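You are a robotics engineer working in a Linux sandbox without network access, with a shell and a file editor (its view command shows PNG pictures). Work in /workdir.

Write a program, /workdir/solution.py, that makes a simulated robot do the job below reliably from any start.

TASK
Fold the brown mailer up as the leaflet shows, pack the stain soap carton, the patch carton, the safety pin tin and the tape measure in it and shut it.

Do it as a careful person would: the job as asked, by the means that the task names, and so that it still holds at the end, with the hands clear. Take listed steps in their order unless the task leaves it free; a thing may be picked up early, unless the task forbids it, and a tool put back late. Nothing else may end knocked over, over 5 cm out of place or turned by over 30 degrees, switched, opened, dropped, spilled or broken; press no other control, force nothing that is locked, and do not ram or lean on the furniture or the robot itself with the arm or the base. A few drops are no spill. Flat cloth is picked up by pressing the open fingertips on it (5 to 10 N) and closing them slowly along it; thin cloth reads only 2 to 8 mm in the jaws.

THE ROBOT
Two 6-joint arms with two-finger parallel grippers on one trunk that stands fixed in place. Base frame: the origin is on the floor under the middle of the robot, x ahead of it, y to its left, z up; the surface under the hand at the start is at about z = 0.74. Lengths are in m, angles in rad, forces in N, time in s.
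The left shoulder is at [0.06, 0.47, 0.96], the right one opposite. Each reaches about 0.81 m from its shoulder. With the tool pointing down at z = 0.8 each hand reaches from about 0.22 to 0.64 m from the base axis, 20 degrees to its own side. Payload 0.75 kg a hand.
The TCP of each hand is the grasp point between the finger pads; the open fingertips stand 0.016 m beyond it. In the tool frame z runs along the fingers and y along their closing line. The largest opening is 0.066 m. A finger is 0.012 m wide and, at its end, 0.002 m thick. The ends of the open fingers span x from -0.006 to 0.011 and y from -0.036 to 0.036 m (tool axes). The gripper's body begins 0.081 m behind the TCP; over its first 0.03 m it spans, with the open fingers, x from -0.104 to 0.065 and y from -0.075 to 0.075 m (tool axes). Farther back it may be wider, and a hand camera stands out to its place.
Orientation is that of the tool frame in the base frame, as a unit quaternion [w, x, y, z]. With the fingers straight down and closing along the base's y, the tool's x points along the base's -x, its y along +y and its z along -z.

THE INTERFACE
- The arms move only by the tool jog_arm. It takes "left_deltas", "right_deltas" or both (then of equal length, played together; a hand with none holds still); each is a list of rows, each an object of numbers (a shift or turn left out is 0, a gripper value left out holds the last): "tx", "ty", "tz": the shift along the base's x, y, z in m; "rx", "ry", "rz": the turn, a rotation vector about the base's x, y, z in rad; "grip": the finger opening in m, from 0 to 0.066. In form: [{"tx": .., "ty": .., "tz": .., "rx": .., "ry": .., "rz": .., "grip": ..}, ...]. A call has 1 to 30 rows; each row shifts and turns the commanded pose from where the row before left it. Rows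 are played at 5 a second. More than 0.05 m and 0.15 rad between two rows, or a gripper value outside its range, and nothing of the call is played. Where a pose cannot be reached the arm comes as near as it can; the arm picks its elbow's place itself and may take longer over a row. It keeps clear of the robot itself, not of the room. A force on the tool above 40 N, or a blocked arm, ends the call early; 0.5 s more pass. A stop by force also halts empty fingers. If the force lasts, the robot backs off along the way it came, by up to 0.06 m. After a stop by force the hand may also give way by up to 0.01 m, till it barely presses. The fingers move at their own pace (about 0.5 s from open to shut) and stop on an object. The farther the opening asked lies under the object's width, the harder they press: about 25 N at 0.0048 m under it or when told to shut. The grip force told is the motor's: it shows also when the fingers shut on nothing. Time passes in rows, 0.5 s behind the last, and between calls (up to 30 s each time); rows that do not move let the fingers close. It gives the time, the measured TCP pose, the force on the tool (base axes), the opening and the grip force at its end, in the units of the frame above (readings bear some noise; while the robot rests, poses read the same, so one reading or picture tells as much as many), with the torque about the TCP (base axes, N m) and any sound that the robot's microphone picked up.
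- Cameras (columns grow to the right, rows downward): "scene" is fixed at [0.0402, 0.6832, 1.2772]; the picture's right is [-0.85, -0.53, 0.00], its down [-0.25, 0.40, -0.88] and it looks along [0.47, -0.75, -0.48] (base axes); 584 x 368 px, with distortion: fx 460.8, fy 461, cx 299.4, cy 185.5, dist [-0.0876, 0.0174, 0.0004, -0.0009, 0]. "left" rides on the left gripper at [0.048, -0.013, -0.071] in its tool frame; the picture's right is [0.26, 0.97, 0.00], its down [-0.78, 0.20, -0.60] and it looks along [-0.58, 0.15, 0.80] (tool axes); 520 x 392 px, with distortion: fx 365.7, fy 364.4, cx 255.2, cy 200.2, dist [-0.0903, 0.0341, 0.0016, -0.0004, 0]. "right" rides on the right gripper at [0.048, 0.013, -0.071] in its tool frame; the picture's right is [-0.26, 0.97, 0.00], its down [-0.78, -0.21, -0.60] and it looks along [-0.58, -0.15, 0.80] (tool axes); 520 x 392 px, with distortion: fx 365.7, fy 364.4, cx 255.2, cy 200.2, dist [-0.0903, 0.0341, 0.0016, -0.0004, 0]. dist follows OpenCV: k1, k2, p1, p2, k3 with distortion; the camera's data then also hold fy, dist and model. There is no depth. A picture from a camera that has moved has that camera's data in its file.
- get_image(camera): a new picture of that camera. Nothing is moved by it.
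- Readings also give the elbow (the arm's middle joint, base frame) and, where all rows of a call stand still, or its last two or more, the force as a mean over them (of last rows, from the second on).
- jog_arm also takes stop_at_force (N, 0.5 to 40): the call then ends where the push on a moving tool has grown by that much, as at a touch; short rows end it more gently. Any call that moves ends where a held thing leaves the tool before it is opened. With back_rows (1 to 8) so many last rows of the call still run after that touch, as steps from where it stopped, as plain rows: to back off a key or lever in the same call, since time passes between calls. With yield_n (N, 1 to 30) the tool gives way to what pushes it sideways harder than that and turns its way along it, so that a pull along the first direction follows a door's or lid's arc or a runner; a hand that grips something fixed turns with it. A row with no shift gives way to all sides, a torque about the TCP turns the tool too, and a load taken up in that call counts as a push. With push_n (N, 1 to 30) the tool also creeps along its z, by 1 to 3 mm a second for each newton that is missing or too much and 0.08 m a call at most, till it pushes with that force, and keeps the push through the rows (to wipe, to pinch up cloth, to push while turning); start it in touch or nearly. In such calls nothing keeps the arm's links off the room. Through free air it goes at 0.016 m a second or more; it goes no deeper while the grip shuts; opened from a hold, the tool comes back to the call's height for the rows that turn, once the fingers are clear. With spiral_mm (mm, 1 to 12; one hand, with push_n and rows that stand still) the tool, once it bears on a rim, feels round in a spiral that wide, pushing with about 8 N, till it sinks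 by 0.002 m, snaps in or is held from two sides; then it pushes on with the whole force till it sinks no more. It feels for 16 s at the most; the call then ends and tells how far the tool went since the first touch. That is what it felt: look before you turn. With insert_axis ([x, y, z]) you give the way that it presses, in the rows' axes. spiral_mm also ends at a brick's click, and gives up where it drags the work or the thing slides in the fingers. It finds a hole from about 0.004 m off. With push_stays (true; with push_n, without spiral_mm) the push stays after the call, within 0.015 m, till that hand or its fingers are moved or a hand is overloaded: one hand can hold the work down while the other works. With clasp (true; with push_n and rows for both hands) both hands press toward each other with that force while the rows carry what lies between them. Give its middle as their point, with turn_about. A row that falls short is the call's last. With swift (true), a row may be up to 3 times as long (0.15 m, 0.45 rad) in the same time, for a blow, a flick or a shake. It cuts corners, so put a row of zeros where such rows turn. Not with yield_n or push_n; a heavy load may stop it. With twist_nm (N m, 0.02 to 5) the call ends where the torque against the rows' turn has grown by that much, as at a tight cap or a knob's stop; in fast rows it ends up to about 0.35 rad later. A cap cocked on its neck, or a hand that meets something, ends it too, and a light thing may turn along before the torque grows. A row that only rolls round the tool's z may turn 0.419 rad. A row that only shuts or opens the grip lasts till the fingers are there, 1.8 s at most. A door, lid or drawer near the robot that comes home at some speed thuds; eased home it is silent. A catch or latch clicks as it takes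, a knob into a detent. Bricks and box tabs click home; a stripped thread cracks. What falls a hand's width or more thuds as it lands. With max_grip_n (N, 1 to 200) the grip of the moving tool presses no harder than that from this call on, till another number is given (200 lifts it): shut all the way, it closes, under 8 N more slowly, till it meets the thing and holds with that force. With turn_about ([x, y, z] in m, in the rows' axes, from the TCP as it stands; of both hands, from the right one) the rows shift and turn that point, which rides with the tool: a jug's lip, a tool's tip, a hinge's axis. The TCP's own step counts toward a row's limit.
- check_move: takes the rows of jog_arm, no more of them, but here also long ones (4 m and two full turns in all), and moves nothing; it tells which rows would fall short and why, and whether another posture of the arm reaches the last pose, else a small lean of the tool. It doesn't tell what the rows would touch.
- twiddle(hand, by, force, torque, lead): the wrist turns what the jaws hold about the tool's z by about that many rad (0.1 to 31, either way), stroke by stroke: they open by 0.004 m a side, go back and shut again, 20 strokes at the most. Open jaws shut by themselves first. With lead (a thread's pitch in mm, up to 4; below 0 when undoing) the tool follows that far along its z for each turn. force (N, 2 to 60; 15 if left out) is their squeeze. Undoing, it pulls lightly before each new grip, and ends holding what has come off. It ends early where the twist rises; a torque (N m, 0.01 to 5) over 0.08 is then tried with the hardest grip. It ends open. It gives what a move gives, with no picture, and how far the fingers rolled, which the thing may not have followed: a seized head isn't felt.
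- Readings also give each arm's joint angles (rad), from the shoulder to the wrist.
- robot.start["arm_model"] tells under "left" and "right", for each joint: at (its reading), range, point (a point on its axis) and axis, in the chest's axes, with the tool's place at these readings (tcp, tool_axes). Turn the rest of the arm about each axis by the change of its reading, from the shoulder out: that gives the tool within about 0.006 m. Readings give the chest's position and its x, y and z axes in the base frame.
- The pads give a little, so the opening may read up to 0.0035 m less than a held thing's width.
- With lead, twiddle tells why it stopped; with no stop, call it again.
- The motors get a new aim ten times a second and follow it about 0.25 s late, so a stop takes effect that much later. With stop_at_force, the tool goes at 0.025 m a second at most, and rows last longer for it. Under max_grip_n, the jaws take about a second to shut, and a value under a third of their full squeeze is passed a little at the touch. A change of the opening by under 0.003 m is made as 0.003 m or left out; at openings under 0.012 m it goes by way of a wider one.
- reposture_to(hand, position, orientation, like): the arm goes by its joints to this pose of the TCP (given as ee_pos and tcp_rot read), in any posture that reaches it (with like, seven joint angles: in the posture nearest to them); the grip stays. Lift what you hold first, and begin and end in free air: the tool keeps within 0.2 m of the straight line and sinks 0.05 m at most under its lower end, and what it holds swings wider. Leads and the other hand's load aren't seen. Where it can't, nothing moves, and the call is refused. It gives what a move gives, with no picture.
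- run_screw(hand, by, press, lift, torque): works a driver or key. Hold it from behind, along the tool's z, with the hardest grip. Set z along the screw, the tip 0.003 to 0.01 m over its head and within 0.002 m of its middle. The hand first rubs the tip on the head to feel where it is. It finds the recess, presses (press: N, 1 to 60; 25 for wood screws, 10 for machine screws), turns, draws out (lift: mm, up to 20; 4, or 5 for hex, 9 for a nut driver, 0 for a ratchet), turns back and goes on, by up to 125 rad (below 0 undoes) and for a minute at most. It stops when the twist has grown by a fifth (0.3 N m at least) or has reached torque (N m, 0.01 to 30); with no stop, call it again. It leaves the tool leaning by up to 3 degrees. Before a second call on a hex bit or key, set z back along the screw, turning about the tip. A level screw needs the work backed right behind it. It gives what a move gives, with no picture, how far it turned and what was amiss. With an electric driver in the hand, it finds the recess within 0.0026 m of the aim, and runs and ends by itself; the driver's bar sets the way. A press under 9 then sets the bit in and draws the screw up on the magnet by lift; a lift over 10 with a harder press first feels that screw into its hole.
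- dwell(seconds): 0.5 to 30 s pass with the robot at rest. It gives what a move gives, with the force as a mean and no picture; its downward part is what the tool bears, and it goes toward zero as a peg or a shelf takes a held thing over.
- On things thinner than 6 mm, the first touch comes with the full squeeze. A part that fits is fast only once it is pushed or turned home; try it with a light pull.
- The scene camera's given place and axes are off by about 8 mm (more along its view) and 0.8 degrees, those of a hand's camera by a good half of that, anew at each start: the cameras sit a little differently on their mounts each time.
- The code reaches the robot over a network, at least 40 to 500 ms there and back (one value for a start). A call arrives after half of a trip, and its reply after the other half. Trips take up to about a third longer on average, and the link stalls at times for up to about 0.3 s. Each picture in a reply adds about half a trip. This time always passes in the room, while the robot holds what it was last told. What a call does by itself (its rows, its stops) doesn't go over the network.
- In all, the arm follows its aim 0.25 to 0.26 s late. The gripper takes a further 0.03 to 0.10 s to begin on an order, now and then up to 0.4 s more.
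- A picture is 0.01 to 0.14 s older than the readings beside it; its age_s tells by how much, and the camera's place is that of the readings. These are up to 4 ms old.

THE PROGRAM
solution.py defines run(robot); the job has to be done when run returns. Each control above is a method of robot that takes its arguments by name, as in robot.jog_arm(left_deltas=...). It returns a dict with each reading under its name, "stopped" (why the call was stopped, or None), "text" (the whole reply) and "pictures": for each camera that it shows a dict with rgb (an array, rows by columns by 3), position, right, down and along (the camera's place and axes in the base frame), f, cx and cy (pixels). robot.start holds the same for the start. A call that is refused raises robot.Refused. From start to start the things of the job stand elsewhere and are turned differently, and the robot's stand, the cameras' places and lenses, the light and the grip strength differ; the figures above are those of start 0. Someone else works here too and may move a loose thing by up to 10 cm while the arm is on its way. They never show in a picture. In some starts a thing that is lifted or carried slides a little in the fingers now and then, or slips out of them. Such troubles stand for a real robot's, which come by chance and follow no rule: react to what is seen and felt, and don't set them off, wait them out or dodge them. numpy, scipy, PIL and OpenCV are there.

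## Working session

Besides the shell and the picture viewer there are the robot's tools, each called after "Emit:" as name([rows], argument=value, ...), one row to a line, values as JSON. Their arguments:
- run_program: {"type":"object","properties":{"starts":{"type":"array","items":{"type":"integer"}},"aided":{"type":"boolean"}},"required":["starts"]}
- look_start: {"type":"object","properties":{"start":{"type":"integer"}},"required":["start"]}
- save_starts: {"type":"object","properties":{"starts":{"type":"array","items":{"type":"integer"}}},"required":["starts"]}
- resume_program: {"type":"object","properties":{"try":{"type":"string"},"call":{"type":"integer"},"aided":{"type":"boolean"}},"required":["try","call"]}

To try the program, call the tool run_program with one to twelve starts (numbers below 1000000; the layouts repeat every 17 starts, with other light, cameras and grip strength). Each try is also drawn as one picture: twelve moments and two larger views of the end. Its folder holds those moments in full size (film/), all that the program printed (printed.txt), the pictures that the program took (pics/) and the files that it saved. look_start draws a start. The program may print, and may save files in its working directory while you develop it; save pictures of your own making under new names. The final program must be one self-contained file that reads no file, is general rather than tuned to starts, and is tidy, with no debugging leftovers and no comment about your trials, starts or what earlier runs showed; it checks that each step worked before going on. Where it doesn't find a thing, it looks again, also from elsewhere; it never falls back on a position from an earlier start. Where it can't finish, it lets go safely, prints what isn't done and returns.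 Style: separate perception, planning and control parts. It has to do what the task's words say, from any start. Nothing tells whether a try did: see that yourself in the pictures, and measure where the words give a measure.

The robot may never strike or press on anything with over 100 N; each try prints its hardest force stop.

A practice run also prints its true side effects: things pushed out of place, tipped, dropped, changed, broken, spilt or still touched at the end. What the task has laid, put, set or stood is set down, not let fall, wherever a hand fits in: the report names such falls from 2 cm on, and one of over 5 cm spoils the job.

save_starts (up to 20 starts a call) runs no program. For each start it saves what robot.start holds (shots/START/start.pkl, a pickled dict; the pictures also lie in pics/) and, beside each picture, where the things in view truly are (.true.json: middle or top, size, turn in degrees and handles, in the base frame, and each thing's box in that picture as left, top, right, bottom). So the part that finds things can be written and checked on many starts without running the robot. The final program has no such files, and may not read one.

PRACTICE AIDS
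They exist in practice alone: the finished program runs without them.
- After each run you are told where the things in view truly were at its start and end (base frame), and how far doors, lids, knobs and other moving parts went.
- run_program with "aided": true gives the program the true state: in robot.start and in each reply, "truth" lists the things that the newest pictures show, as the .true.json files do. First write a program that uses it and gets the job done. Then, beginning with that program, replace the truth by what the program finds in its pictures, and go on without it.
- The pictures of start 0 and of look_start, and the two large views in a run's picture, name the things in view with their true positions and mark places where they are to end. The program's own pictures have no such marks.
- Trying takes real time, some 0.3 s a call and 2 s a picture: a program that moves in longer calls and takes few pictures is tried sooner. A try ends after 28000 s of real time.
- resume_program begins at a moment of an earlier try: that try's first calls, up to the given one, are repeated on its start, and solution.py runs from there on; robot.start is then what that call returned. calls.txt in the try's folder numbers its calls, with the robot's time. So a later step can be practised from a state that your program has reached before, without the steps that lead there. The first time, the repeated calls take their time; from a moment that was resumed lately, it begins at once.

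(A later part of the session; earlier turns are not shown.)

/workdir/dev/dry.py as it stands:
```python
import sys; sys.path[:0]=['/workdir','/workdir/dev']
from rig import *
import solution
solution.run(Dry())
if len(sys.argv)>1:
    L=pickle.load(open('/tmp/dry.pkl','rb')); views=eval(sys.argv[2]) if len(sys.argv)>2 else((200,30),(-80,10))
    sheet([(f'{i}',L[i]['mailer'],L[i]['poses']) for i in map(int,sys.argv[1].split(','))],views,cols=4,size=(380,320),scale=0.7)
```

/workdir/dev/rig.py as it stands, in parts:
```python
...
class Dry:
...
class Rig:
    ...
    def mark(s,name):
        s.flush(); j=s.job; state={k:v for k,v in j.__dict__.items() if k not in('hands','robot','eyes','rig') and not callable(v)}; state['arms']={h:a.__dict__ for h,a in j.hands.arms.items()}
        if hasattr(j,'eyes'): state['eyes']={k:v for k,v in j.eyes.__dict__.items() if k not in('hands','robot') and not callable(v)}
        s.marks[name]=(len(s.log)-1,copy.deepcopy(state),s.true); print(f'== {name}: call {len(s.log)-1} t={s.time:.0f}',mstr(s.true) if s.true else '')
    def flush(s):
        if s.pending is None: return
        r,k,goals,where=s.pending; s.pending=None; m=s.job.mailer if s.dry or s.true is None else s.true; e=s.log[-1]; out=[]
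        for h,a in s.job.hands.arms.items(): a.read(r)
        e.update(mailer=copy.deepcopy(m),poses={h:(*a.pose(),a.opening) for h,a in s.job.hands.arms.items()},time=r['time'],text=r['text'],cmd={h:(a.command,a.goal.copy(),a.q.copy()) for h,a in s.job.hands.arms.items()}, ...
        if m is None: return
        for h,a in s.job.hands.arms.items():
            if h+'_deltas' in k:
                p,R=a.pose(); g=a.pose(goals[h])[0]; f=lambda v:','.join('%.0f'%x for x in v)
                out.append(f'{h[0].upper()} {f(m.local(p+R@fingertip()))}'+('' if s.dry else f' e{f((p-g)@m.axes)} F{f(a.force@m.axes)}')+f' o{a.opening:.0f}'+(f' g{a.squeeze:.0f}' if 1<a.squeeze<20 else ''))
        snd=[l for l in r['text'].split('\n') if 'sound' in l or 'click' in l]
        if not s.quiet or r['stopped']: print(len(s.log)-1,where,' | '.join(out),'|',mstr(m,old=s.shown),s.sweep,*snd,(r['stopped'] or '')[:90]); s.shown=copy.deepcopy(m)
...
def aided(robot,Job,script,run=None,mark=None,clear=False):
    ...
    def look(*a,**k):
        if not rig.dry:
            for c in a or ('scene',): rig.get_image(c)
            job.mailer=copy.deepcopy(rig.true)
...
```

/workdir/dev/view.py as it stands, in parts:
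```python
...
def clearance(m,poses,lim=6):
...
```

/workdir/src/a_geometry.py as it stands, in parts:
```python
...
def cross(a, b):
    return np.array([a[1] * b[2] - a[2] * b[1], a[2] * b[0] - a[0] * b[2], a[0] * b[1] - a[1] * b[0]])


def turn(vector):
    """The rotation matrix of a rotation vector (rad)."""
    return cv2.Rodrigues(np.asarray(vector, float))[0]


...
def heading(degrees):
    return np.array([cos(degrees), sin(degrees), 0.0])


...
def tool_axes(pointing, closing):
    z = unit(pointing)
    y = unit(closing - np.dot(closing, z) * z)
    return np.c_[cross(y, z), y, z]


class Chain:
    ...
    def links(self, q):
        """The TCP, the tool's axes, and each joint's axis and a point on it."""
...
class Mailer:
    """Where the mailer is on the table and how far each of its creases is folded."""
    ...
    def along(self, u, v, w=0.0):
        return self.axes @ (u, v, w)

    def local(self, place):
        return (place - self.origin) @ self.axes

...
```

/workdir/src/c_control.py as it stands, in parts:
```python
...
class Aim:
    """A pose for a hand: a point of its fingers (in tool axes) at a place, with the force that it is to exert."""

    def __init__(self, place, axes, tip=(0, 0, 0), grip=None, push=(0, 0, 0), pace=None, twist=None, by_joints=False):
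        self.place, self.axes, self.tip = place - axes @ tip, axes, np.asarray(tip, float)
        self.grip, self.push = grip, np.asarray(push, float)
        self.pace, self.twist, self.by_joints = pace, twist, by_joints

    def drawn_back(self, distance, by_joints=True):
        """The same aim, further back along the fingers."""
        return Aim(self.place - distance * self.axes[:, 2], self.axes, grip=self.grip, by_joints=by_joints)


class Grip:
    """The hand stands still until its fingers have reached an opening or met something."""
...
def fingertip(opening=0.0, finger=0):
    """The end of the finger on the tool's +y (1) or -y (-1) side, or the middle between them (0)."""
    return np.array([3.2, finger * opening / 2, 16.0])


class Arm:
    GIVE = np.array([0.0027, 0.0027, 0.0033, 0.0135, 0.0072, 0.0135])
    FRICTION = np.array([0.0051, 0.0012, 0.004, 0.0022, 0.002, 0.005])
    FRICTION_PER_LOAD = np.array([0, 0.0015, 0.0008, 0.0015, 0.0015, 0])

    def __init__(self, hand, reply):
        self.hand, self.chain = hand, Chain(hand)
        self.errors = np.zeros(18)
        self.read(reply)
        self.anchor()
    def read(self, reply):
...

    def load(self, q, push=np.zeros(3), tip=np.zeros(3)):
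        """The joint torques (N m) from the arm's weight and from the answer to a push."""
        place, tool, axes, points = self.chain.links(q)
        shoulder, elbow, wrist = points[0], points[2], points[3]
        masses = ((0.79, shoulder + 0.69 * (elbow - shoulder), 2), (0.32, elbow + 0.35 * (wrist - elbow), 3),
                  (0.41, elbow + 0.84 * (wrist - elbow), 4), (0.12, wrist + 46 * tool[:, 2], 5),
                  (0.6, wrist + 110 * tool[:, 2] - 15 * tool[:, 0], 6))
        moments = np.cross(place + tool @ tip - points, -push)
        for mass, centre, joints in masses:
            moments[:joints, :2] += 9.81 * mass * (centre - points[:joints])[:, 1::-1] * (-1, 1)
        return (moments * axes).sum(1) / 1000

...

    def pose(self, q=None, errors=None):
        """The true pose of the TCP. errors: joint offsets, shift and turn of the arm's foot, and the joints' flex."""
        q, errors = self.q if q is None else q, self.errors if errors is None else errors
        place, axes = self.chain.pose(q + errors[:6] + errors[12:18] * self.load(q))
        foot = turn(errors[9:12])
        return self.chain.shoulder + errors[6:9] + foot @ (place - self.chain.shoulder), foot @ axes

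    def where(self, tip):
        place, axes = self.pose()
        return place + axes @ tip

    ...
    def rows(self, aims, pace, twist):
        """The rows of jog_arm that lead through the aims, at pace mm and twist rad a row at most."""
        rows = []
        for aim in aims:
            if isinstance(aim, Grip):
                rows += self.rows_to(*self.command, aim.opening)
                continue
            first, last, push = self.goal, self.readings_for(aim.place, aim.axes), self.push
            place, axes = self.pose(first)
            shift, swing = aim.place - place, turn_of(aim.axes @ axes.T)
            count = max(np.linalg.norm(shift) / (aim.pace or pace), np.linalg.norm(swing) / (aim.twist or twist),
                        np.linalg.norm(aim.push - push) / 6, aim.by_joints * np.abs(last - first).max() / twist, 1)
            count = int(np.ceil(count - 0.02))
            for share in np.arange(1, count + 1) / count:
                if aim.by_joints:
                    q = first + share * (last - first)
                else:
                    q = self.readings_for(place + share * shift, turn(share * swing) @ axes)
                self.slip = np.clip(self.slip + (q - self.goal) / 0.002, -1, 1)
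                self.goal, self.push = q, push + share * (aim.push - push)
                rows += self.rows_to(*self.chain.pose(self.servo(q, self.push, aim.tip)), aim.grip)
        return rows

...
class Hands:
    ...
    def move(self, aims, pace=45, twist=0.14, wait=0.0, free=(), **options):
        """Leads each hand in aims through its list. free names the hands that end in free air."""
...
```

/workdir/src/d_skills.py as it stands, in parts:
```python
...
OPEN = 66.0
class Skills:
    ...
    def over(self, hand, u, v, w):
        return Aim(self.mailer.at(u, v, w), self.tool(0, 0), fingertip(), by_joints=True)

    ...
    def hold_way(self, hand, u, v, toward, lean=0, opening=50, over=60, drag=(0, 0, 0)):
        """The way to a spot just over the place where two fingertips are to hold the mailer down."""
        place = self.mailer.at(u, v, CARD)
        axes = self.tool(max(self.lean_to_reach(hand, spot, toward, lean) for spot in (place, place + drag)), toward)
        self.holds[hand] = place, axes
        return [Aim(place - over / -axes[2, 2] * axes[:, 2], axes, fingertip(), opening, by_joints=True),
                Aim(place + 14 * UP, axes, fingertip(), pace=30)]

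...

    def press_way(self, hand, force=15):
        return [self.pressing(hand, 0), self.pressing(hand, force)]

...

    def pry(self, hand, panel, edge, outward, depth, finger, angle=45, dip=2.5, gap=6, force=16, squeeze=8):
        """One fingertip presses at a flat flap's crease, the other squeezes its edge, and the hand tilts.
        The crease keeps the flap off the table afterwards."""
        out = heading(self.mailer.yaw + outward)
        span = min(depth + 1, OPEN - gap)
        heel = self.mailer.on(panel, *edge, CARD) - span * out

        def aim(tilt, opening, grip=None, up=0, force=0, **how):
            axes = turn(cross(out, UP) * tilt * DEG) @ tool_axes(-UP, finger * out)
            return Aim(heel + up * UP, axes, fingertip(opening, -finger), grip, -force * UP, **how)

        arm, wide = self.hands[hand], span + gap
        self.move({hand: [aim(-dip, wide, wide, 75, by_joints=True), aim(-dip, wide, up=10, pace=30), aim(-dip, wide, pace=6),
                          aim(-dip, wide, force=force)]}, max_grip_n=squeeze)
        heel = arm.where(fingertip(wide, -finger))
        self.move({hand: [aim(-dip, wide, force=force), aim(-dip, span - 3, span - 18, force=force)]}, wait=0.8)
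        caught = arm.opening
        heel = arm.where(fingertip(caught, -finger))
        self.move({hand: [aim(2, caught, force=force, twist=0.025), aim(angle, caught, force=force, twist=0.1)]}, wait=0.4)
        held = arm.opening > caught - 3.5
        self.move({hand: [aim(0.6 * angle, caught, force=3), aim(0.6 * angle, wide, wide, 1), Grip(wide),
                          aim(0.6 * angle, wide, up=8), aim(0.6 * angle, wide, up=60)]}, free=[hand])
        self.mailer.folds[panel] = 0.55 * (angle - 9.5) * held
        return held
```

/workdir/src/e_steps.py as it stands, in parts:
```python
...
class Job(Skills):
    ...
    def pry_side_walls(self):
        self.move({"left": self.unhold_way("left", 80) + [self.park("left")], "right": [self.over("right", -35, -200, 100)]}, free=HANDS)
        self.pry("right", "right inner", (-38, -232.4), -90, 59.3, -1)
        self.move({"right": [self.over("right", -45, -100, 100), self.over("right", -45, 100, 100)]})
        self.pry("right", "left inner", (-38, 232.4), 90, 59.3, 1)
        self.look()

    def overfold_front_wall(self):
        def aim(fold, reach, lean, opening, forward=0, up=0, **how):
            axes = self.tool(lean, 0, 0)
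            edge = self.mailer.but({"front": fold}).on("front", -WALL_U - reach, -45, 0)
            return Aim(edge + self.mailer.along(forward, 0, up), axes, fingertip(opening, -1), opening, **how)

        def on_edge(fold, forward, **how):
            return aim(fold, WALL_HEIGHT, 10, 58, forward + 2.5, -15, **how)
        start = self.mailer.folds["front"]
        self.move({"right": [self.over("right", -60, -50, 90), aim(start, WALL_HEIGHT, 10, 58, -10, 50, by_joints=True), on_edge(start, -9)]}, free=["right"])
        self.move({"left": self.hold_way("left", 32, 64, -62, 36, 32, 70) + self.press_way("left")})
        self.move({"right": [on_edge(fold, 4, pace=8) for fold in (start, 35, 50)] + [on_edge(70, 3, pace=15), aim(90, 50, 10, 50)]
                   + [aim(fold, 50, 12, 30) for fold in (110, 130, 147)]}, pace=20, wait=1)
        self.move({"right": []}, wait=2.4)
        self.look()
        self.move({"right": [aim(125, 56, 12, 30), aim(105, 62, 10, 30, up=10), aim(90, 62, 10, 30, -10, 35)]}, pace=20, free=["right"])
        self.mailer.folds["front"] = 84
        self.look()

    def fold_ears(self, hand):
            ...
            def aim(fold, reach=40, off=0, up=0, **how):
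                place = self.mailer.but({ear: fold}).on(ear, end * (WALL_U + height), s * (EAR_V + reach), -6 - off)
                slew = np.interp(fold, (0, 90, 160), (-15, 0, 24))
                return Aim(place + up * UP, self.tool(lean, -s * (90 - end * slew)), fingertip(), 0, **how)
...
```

```bash
cd /workdir
python3 - <<'E'
s=open('/workdir/src/c_control.py').read()
s=s.replace("    GIVE = np.array([0.0027, 0.0027, 0.0033, 0.0135, 0.0072, 0.0135])","    SAG = np.array([0.0027, 0.0027, 0.0033, 0.0135, 0.0072, 0.0135])\n    GIVE = np.array([0.009, 0.0042, 0.0048, 0.035, 0.013, 0.035])")
i=s.index("    def load(self"); k=s.index("    def pose(self, q=None")
s=s[:i]+'''    def load(self, q):
        """The joint torques (N m) from the arm's weight."""
        _, tool, axes, points = self.chain.links(q)
        shoulder, elbow, wrist = points[0], points[2], points[3]
        masses = ((0.79, shoulder + 0.69 * (elbow - shoulder), 2), (0.32, elbow + 0.35 * (wrist - elbow), 3),
                  (0.41, elbow + 0.84 * (wrist - elbow), 4), (0.12, wrist + 46 * tool[:, 2], 5),
                  (0.6, wrist + 110 * tool[:, 2] - 15 * tool[:, 0], 6))
        moments = np.zeros((6, 3))
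        for mass, centre, joints in masses:
            moments[:joints, :2] += 9.81 * mass * (centre - points[:joints])[:, 1::-1] * (-1, 1)
        return (moments * axes).sum(1) / 1000

    def servo(self, q, push=np.zeros(3), tip=np.zeros(3)):
        """The joint angles to ask for, so that the arm stands at q and pushes with a point of its fingers."""
        place, tool, axes, points = self.chain.links(q)
        load, effort = self.load(q), (np.cross(place + tool @ tip - points, push) * axes).sum(1) / 1000
        friction = self.slip * (self.FRICTION + self.FRICTION_PER_LOAD * np.abs(load - effort))
        return q - self.SAG * load + self.GIVE * effort + friction

'''+s[k:]
s=s.replace("pace=None, twist=None, by_joints=False):","pace=None, twist=None, by_joints=False, leaning=False):")
s=s.replace("self.pace, self.twist, self.by_joints = pace, twist, by_joints","self.pace, self.twist, self.by_joints, self.leaning = pace, twist, by_joints, leaning")
s=s.replace("                self.slip = np.clip(self.slip + (q - self.goal) / 0.002, -1, 1)","                if not aim.leaning:\n                    self.slip = np.clip(self.slip + (q - self.goal) / 0.002, -1, 1)")
open('/workdir/src/c_control.py','w').write(s)
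s=open('/workdir/src/d_skills.py').read()
s=s.replace("[aim(-dip, wide, force=force), aim(-dip, span - 3, span - 18, force=force)]","[aim(-dip, span - 3, span - 18, force=force, leaning=True)]")
s=s.replace("aim(2, caught, force=force, twist=0.025)","aim(2, caught, force=force, twist=0.025, leaning=True)")
s=s.replace("gap=6, force=16, squeeze=8","gap=6, force=14, squeeze=8")
s=s.replace("def press_way(self, hand, force=15)","def press_way(self, hand, force=18)")
open('/workdir/src/d_skills.py','w').write(s)
s=open('/workdir/dev/rig.py').read()
s=s.replace("            if h+'_deltas' in k:\n","            if h+'_deltas' in k or (h in s.job.holds and np.linalg.norm(a.pose()[0]-a.pose(goals[h])[0])>5):\n")
open('/workdir/dev/rig.py','w').write(s)
s=open('/workdir/src/e_steps.py').read()
a='''        self.move({"right": [on_edge(fold, 4, pace=8) for fold in (start, 35, 50)] + [on_edge(70, 3, pace=15), aim(90, 50, 10, 50)]
                   + [aim(fold, 50, 12, 30) for fold in (110, 130, 147)]}, pace=20, wait=1)
'''
b='''        push = self.mailer.along(3, 0, 0)
        for a in [on_edge(fold, 1, pace=8, push=push) for fold in (start, 35, 50)] + [on_edge(70, 1, pace=15, push=push), aim(90, 50, 10, 58, push=push)] + [aim(fold, 50, 12, o, push=push) for fold, o in ((110, 58), (130, 45), (147, 30))]:
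            self.move({"right": [a]}, pace=20)
'''
assert a in s
s=s.replace(a,b)
open('/workdir/src/e_steps.py','w').write(s)
E
cat > solution.py <<'E'
import sys; sys.path[:0]=['/workdir/src','/workdir/dev']
from rig import *
from e_steps import *
def script(j,rig):
    j.mailer.folds['left back ear']=0
    j.pry_side_walls(); rig.mark('pried')
    j.overfold_front_wall(); rig.mark('front')
    j.fold_ears('right'); rig.mark('ears')
def run(robot): aided(robot,Job,script,30,'back')
E
python3 dev/dry.py | tail -3
```

```text
60 fold_ears R -50,-65,38 o0 |  l.rail~lw:3@0 r.fing-1~rfe:-5@0 
61 fold_ears R -30,-178,110 o0 |  l.rail~lw:3@0 
== ears: call 61 t=82 @383,-203,-1.0 F=22 B=80 L=4 lbe=-13 lt=1 rbe=-1 rw=-2
```

Emit:
resume_program(try="runs/030_start0", call=32, aided=true)

```text
start 0: the program ran to its end; ended at 163 s after 35 calls; force stops 0; side effects: kit mailer is still touched; picture: runs/033_start0/film.png
truly, at the start (base frame, m): brown mailer middle [0.346, -0.151, 0.741], turned -104.0 degrees; stain soap carton middle [0.353, 0.232, 0.757], turned 0.0 degrees; brown mailer inside top [0.35, -0.152, 0.743], turned -104.0 degrees; patch carton middle [0.475, 0.148, 0.756], turned 0.0 degrees; safety pin tin middle [0.353, 0.148, 0.757], turned -90.0 degrees; tape measure middle [0.477, 0.232, 0.756], turned 0.0 degrees; brown mailer front wall middle [0.251, -0.127, 0.741], turned to 0.0 degrees (shut 90.0, open 0.0); brown mailer left outer wall middle [0.379, -0.02, 0.741], turned to 0.0 degrees (shut 90.0, open 0.0); brown mailer back wall middle [0.441, -0.174, 0.741], turned to -0.0 degrees (shut 90.0, open 0.0); brown mailer left front ear middle [0.283, -0.002, 0.741], turned to -0.0 degrees (shut 90.0, open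 0.0); brown mailer left wall top middle [0.387, 0.014, 0.741], turned to 0.0 degrees (shut 90.0, open 0.0); brown mailer left back ear middle [0.471, -0.048, 0.741], turned to 0.0 degrees (shut 90.0, open 0.0); brown mailer left inner wall middle [0.395, 0.047, 0.741], turned to 0.0 degrees (shut 90.0, open 0.0); brown mailer right outer wall middle [0.314, -0.282, 0.741], turned to 0.0 degrees (shut 90.0, open 0.0); brown mailer right back ear middle [0.409, -0.3, 0.741], turned to 0.0 degrees (shut 90.0, open 0.0); brown mailer right wall top middle [0.305, -0.316, 0.741], turned to 0.0 degrees (shut 90.0, open 0.0)
truly, at the end (base frame, m): brown mailer middle [0.389, -0.217, 0.741], turned -85.0 degrees; stain soap carton middle [0.353, 0.232, 0.757], turned 0.0 degrees; brown mailer inside top [0.393, -0.217, 0.743], turned -85.0 degrees; patch carton middle [0.475, 0.148, 0.756], turned 0.0 degrees; safety pin tin middle [0.353, 0.148, 0.757], turned -90.0 degrees; tape measure middle [0.477, 0.232, 0.756], turned 0.0 degrees; brown mailer left outer wall middle [0.378, -0.083, 0.742], turned to 0.0 degrees (shut 90.0, open 0.0); brown mailer left back ear middle [0.457, -0.081, 0.769], turned to -1.3 degrees (shut 90.0, open 0.0); brown mailer back wall middle [0.467, -0.211, 0.771], turned to 67.2 degrees (shut 90.0, open 0.0); brown mailer left wall top middle [0.375, -0.048, 0.742], turned to -0.1 degrees (shut 90.0, open 0.0); brown mailer right front ear middle [0.346, -0.324, 0.781], turned to 84.5 degrees (shut 90.0, open 0.0); brown mailer left front ear middle [0.295, -0.095, 0.767], turned to -10.6 degrees (shut 90.0, open 0.0); brown mailer right inner wall middle [0.405, -0.419, 0.752], turned to 19.6 degrees (shut 90.0, open 0.0); brown mailer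 front wall middle [0.31, -0.224, 0.77], turned to 67.1 degrees (shut 90.0, open 0.0); brown mailer left inner wall middle [0.372, -0.014, 0.742], turned to 0.1 degrees (shut 90.0, open 0.0); brown mailer left lid wing middle [0.491, -0.093, 0.863], turned to -0.2 degrees (shut 90.0, open 0.0)
truly, parts that move: brown mailer front wall turns from 90 (shut) to 0 (open) degrees: 0 at the start, 0 to 129.8 on the way, 67.1 at the end; brown mailer left outer wall turns from 90 (shut) to 0 (open) degrees: 0 at the start, 0 to 0.1 on the way, 0 at the end; brown mailer back wall turns from 90 (shut) to 0 (open) degrees: -0 at the start, -0 to 79.9 on the way, 67.2 at the end; brown mailer left front ear turns from 90 (shut) to 0 (open) degrees: -0 at the start, -28 to 0.8 on the way, -10.6 at the end; brown mailer left wall top turns from 90 (shut) to 0 (open) degrees: 0 at the start, -0.1 to 1.3 on the way, -0.1 at the end; brown mailer left back ear turns from 90 (shut) to 0 (open) degrees: 0 at the start, -1.3 to 0 on the way, -1.3 at the end; brown mailer left inner wall turns from 90 (shut) to 0 (open) degrees: 0 at the start, 0 to 0.1 on the way, 0.1 at the end; brown mailer right outer wall turns from 90 (shut) to 0 (open) degrees: 0 at the start, 0 to 0.3 on the way, 0 at the end
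33 pry_side_w L -19,398,172 e-1,-0,2 F3,-3,-0 o66 | R -34,-201,100 e1,1,0 F4,1,-0 o40 | @382,-201,-0.8 lbe=-1  
34 pry R -40,-207,1 e-2,0,-1 F3,3,9 o66 |   
35 pry R -40,-205,1 e0,-3,-0 F2,-2,14 o61 g7 | @382,-202,-0.8   
36 pry R -39,-195,25 e0,1,2 F-1,-2,17 o61 g6 | @384,-203,-1.4 rt=1 ri=46  
37 pry R -39,-204,76 e1,-1,-1 F-1,0,-3 o66 | @382,-202,-0.8 rt=-0 ri=20  
38 pry_side_w R -47,100,102 e-3,-0,2 F-4,-4,-0 o66 |   
39 pry R -37,204,2 e-0,-1,-1 F2,1,14 o65 | lt=-0  
40 pry R -38,213,1 e-3,5,-1 F4,8,9 o45 g2 | @381,-210,-0.5 B=78  
41 pry R -37,206,17 e-0,-1,-0 F3,5,9 o40 | @381,-212,-0.4   
42 pry R -36,225,78 e-1,0,1 F1,-1,-2 o66 | @380,-215,-0.1   
== pried: call 43 t=109 @380,-215,-0.1 F=22 B=78 L=4 lbe=-1 rbe=-1 ri=20 rw=-2
44 overfold_f R -104,-44,17 e-1,1,3 F0,1,1 o57 |   
45 overfold_f L 31,65,5 e-0,0,2 F3,-3,19 o32 | @381,-216,-0.1   
46 overfold_f R -92,-44,15 e2,-0,1 F-3,-2,1 o57 |   
47 overfold_f R -87,-44,26 e1,-0,-0 F-1,0,-6 o57 | F=33  
48 overfold_f R -79,-45,37 e-1,-2,-2 F-2,-1,-5 o57 | @381,-217,0.3 F=45  
49 overfold_f R -63,-44,48 e-3,-2,-2 F-6,-2,-2 o58 g2 | @382,-217,0.7 F=64  
50 overfold_f R -47,-45,54 e-3,-3,-2 F-7,-3,-1 o58 g2 | @383,-217,1.2 F=80  
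51 overfold_f R -29,-43,54 e-2,-1,-1 F-7,-4,3 o58 g2 | F=101  
52 overfold_f R -18,-43,47 e1,-1,2 F-7,-2,6 o49 g2 | @384,-217,1.9 F=121 lfe=-2  
53 overfold_f R -18,-42,42 e2,-1,9 F-15,-7,26 o37 g4 | @386,-217,3.4 F=129 lfe=-28  
54 overfold_f L 33,67,5 e5,3,2 F1,4,19 o29 | R -20,-42,41 e2,-0,8 F-15,-7,25 o31 g4 | @388,-217,4.2 F=130 lfe=-26  
56 overfold_f L 33,67,5 e4,3,2 F-0,3,20 o29 | R -63,-43,100 e1,1,-1 F4,3,-1 o30 | F=74 lfe=-11  
== front: call 57 t=135 @389,-217,4.6 F=74 B=77 L=4 lfe=-11 lbe=-1 rbe=-1 ri=20 rw=-2
58 fold_ears L 33,67,5 e4,3,2 F-0,3,18 o30 | R -50,-232,110 e0,-2,-0 F-0,-0,-3 o30 | rt=-1  
59 fold_ears L 33,67,5 e4,3,2 F-0,1,18 o30 | R 91,-140,27 e-1,0,1 F1,-1,1 o0 | rt=-0  
60 fold_ears L 33,67,5 e4,3,2 F1,1,19 o30 | R 52,-66,34 e-0,-0,-1 F2,-1,-3 o0 g20 | B=67 rbe=145  
62 fold_ears L 33,67,4 e4,3,1 F1,2,19 o30 | R 41,-179,113 e-0,-2,-2 F-1,1,-4 o0 g20 | rbe=82  
63 fold_ears L 33,67,5 e4,3,2 F-1,5,19 o30 | R -96,-140,34 e-1,-0,4 F2,-1,1 o0 g20 |   
64 fold_ears L 33,67,5 e4,3,2 F-1,5,20 o30 | R -55,-66,40 e1,-1,-1 F-2,-1,1 o0 g19 | F=67 rfe=150  
66 fold_ears L 33,67,5 e4,3,2 F-1,6,20 o30 | R -42,-178,118 e1,-1,-1 F-0,-0,-2 o0 g20 | rfe=84 rt=-1  
== ears: call 67 t=163 @389,-217,4.6 F=67 B=67 L=4 lfe=-11 lbe=-1 rfe=84 rbe=82 rt=-1 ri=20 rw=-2
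```

```bash
cd /workdir && ls runs/033_start0/film; python3 dev/view.py 33 39,40 "((200,20),(-90,15))" 0.7; python3 - <<'E'
import cv2,glob,numpy as np
f=sorted(glob.glob('/workdir/runs/033_start0/film/*.png'))
m=cv2.imread('/tmp/m.png'); T=[cv2.resize(cv2.imread(x),(800,600)) for x in f if 96<=int(x.split('_')[-1][:-5])<=110][:2]
print(len(T),cv2.imread(f[0]).shape)
if T: T=(T*2)[:2]; cv2.imwrite('/tmp/m.png',np.vstack([m,np.hstack(T)]))
E
```

```text
00_79s.png
01_87s.png
02_92s.png
03_103s.png
04_110s.png
05_115s.png
06_129s.png
07_133s.png
08_144s.png
09_160s.png
10_160s.png
11_163s.png
39 r.fing-1~lo:3 r.fing-1~lt:1 r.fing-1~li:1 r.fing+1~li:1
40 r.fing-1~li:-1 r.fing+1~li:-0
2 (400, 640, 3)
```

View /tmp/m.png

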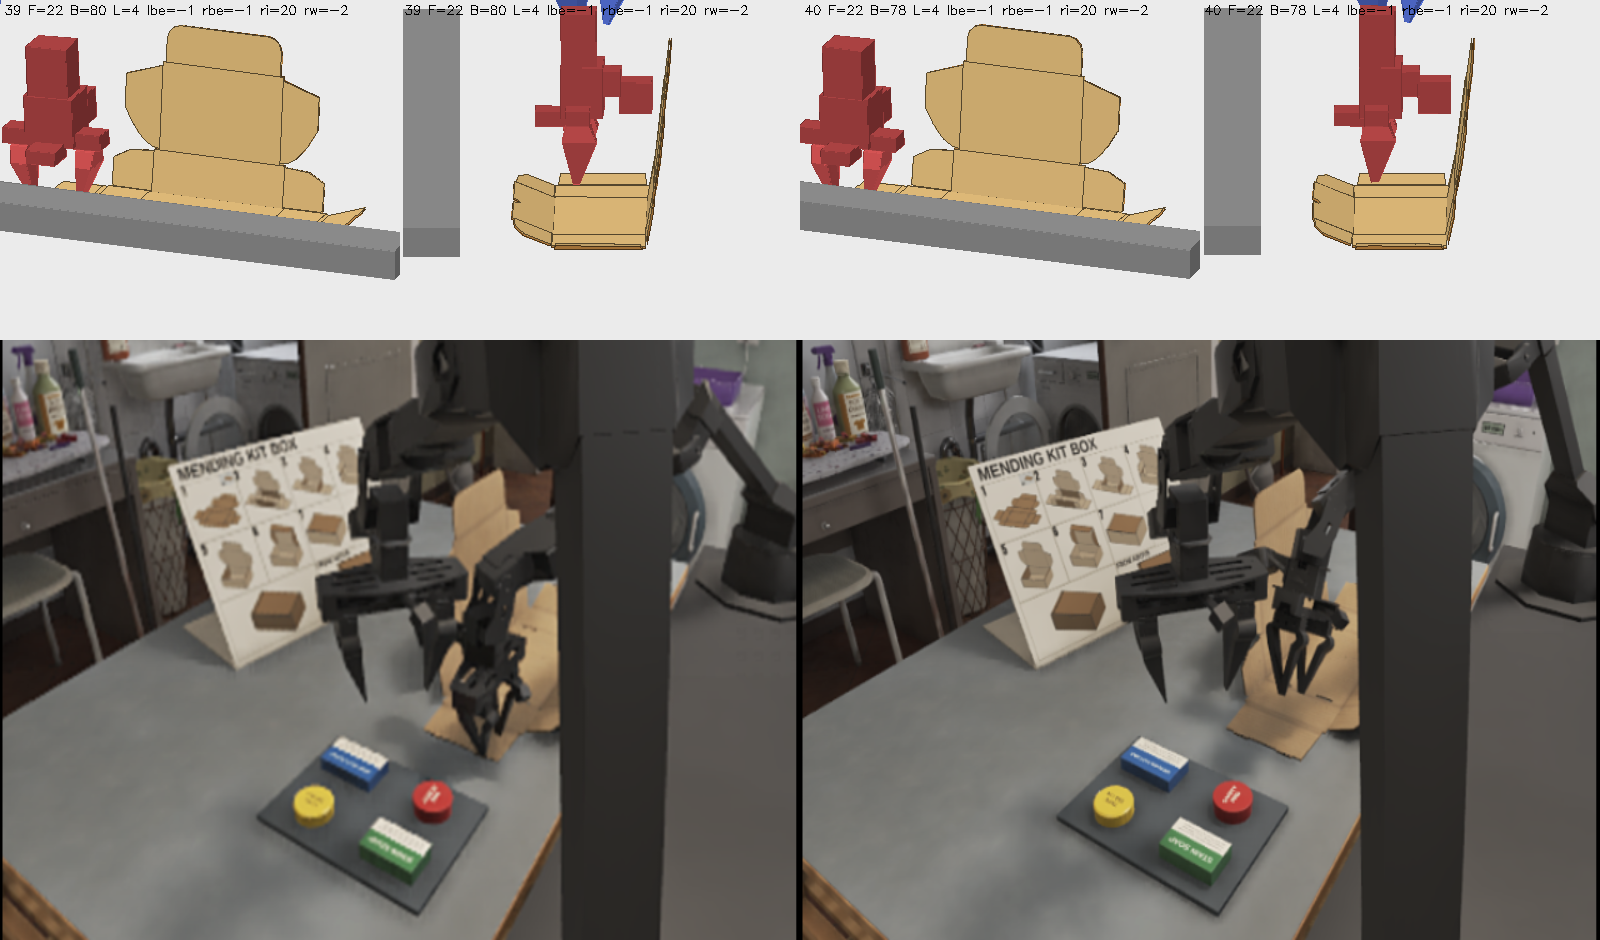

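```bash
cd /workdir && python3 - <<'E'
s=open('src/d_skills.py').read()
i=s.index("    def pry(")
s=s[:i]+'''    def pry(self, hand, panel, edge, outward, depth, finger, angle=45, gap=7, force=14, squeeze=8):
        """One fingertip (the heel) presses at a flat flap's crease, the other (the toe) squeezes its edge, and
        the hand tilts. The crease keeps the flap off the table afterwards."""
        arm, out = self.hands[hand], heading(self.mailer.yaw + outward)
        span = min(depth + 1, OPEN - gap)
        wide, heel = span + gap, self.mailer.on(panel, *edge, CARD) - span * out

        def axes(tilt):
            return turn(cross(out, UP) * tilt * DEG) @ tool_axes(-UP, finger * out)

        def aim(tilt, opening, grip=None, up=0, force=0, **how):
            return Aim(heel + up * UP, axes(tilt), fingertip(opening, -finger), grip, -force * UP, **how)

        self.move({hand: [aim(1, wide, wide, 75, by_joints=True), aim(1, wide, up=10, pace=30), aim(1, wide, pace=6),
                          aim(1, wide, force=force)]}, max_grip_n=squeeze)
        heel = arm.where(fingertip(wide, -finger))
        self.move({hand: [Aim(heel + wide * out - CARD * UP, axes(-6), fingertip(wide, finger), push=-force * UP, twist=0.06, leaning=True)]})
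        step = heel[2] - arm.where(fingertip(wide, finger))[2]
        level = 0.4 - step / wide / DEG
        print(f"   heel {heel[2] - TABLE:.1f} step {step:.1f}")
        self.move({hand: [aim(level, wide, force=force, twist=0.04, leaning=True), aim(level, wide, force=force, leaning=True),
                          aim(level, span - 3, span - 16, force=force, leaning=True)]}, wait=0.8)
        caught = arm.opening
        print("   tips", self.mailer.local(arm.where(fingertip(caught, -finger))), self.mailer.local(arm.where(fingertip(caught, finger))))
        heel = arm.where(fingertip(caught, -finger))
        self.move({hand: [aim(2, caught, force=force, twist=0.04, leaning=True), aim(angle, caught, force=force, twist=0.11)]}, wait=0.2)
        held = arm.opening > caught - 3.5
        self.move({hand: [aim(0.6 * angle, caught, force=3), aim(0.6 * angle, wide, wide, 1), Grip(wide),
                          aim(0.6 * angle, wide, up=8), aim(0.6 * angle, wide, up=60)]}, free=[hand])
        self.mailer.folds[panel] = 0.55 * (angle - 9.5) * held
        return held
'''
open('src/d_skills.py','w').write(s)
s=open('src/e_steps.py').read()
s=s.replace('(-38, -232.4), -90, 59.3','(-36, -234.2), -90, 61').replace('(-38, 232.4), 90, 59.3','(-36, 234.2), 90, 61')
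open('src/e_steps.py','w').write(s)
E
cat > /tmp/s.py <<'E'
import sys; sys.path[:0]=['/workdir/src','/workdir/dev']
from rig import *
from e_steps import *
j=Job(Dry()); res=[]
for u in (22,30,38):
 for v in (50,65,80):
  for toward in (-65,-78,-90,-100):
   for op in (22,36):
    j.mailer=Mailer(385,-205,0); j.hold_way('left',u,v,toward,20,op); p,R=j.holds['left']; p=p-R@fingertip(); w=9
    for F,B in ((100,72),(120,84),(138,84)):
        c=clearance(Mailer(385,-205,0,{'front':F,'back':B,'lid':4,'left inner':20}),{'left':(p,R,op)},10); c={k:d for k,d in c.items() if k.split('~')[1] not in('base','lo')}
        if c and min(c.values())<w: w=min(c.values()); kk=min(c,key=c.get)
    res.append((round(w),u,v,toward,op,round(np.arccos(-R[2,2])/DEG),kk))
for r in sorted(res)[::-1][:10]: print(r)
E
python3 /tmp/s.py
```

```text
(1, 38, 80, -65, 22, 35, 'l.fing-1~lfe')
(-1, 38, 80, -78, 22, 37, 'l.fing+1~lw')
(-1, 30, 80, -78, 22, 36, 'l.rail~lw')
(-1, 30, 80, -90, 22, 42, 'l.rail~lw')
(-2, 38, 80, -65, 36, 35, 'l.fing-1~lfe')
(-2, 30, 80, -65, 22, 33, 'l.fing-1~lfe')
(-2, 30, 80, -78, 36, 36, 'l.fing-1~lfe')
(-3, 38, 65, -65, 22, 39, 'l.fing-1~F')
(-3, 30, 65, -90, 22, 48, 'l.rail~lw')
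(-3, 22, 80, -78, 22, 34, 'l.rail~lw')
```

```bash
cd /workdir && python3 - <<'E'
s=open('src/e_steps.py').read()
i=s.index("        push = self.mailer.along(3, 0, 0)"); k=s.index('        self.move({"right": [aim(125, 56')
s=s[:i]+'''        push = self.mailer.along(3, 0, 0)
        self.move({"right": [on_edge(fold, 1, pace=10, push=push) for fold in (start, 35, 50)] + [on_edge(70, 1, push=push)]
                   + [aim(fold, 50, 10, opening, push=push) for fold, opening in ((90, 58), (110, 58), (136, 40))]}, pace=16, wait=4)
        self.look()
'''+s[k:]
s=s.replace('self.hold_way("left", 32, 64, -62, 36, 32, 70)','self.hold_way("left", 37, 80, -66, 34, 26, 70)').replace("-WALL_U - reach, -45, 0)","-WALL_U - reach, -28, 0)").replace('self.over("right", -60, -50, 90)','self.over("right", -60, -28, 90)')
s=s.replace("aim(125, 56, 12, 30), aim(105, 62, 10, 30, up=10), aim(90, 62, 10, 30, -10, 35)","aim(120, 56, 10, 40), aim(100, 62, 10, 40, up=10), aim(90, 62, 10, 40, -10, 35)")
s=s.replace("(-15, 0, 24))","(-15, 5, 42))")
s+='''
    def roll_side_wall(self, hand):
        s, u = SIDE[hand], -38

        def aim(inward, w, lean, opening=0, grip=None, **how):
            """The inner finger's tip, inward of the side wall's crease."""
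            return Aim(self.mailer.at(u, s * (OUTER_V - inward), w), self.tool(lean, -s * 90, 90), fingertip(opening, -s),
                       opening if grip is None else grip, **how)

        def under_edge(fold, lean, short=0, **how):
            edge = self.mailer.local(self.mailer.but({f"{hand} outer": fold}).on(f"{hand} inner", u, s * 234.2, 0))
            slope = 112 - lean
            return aim(OUTER_V - s * edge[1] + 16 * cos(slope) + 2 * cos(lean) - short, edge[2] - 16 * sin(slope), lean, **how)

        def on_inner(swing, lean, spread=False, reach=40):
            inward = np.interp(swing, (110, 180), (0, 6.8)) - reach * cos(swing) - 2 * sin(swing)
            w = np.interp(swing, (110, 180), (71, 64.5)) + reach * sin(swing) - 2 * cos(swing)
            return aim(inward, w, lean, min((inward + 4) / cos(lean) + spread - 1, OPEN) if spread else 0)

        self.move({hand: [under_edge(0, 46, 10).drawn_back(70), under_edge(0, 46, 10)]}, free=[hand])
        self.move({hand: [under_edge(0, 46, -2, pace=8)] + [under_edge(fold, 46, -2) for fold in (10, 22, 35, 50)]}, pace=20)
        self.look()
        self.move({hand: [aim(-28, 103, 42), aim(0, 111, 38), on_inner(120, 34), on_inner(140, 28)]}, pace=20)
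        self.look()
        for a in (on_inner(145, 25, 16), on_inner(165, 23, 6), on_inner(185, 20, 1), on_inner(210, 14, 1), on_inner(235, 7, 1), on_inner(255, 0, 1)):
            self.move({hand: [a]}, pace=15)
        self.look()
        self.move({hand: [aim(8.3, 24, 0, 10, 0), Grip(0)]}, max_grip_n=15)
        self.look()
        self.move({hand: [aim(20, 24, 0, 34), Grip(34), aim(20, 100, 0, 34)]}, free=[hand])
        self.look()
'''
open('src/e_steps.py','w').write(s)
E
cat > solution.py <<'E'
import sys; sys.path[:0]=['/workdir/src','/workdir/dev']
from rig import *
from e_steps import *
def script(j,rig):
    j.mailer.folds['left back ear']=0
    j.pry_side_walls(); rig.mark('pried')
    j.overfold_front_wall(); rig.mark('front')
    j.fold_ears('right'); rig.mark('ears')
    j.roll_side_wall('right'); rig.mark('right side')
def run(robot): aided(robot,Job,script,30,'back')
E
python3 dev/dry.py | tail -28
```

```text
44 pry R -36,211,79 o66 |   
== pried: call 44 t=32 @383,-203,-1.0 F=22 B=80 L=4 lbe=-13 lt=1 rbe=-1 rw=-2
45 overfold_f R -103,-28,14 o58 | li=20 r.rail~beam:9@21 
46 overfold_f L 37,80,3 o26 |  r.rail~beam:9@0 l.rail~lw:-1@10 
47 overfold_f R -12,-28,41 o40 |  r.fing-1~F:-4@1 
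48 overfold_f R -12,-28,41 o40 |   
49 overfold_f R -58,-28,102 o40 |   
== front: call 49 t=51 @383,-203,-1.0 F=22 B=80 L=4 lbe=-13 lt=1 rbe=-1 rw=-2
50 fold_ears R -50,-230,110 o40 | F=84  
51 fold_ears R 91,-140,28 o0 |   
52 fold_ears R 51,-65,35 o0 |  r.fing+1~rbe:-6@0 
53 fold_ears R 32,-178,108 o0 |   
54 fold_ears R -90,-140,34 o0 | rbe=92  
55 fold_ears R -50,-65,38 o0 |  r.fing-1~rfe:-5@0 
56 fold_ears R -30,-178,110 o0 |   
== ears: call 56 t=80 @383,-203,-1.0 F=22 B=80 L=4 lbe=-13 lt=1 rbe=-1 rw=-2
57 roll_side_ R -38,-233,6 o0 | rfe=92  
58 roll_side_ R -38,-161,97 o0 |  r.fing+1~ri:-5@1 r.fing-1~ri:-4@2 
59 roll_side_ R -38,-71,95 o0 |   
60 roll_side_ R -38,-95,80 o58 |   
61 roll_side_ R -38,-86,67 o57 |   
62 roll_side_ R -38,-82,54 o54 |   
63 roll_side_ R -38,-84,40 o48 |   
64 roll_side_ R -38,-90,31 o36 |   
65 roll_side_ R -38,-96,26 o23 |   
66 roll_side_ R -38,-100,24 o0 |   
67 roll_side_ R -38,-100,100 o34 |   
== right side: call 67 t=99 @383,-203,-1.0 F=22 B=80 L=4 lbe=-13 lt=1 rbe=-1 rw=-2
```

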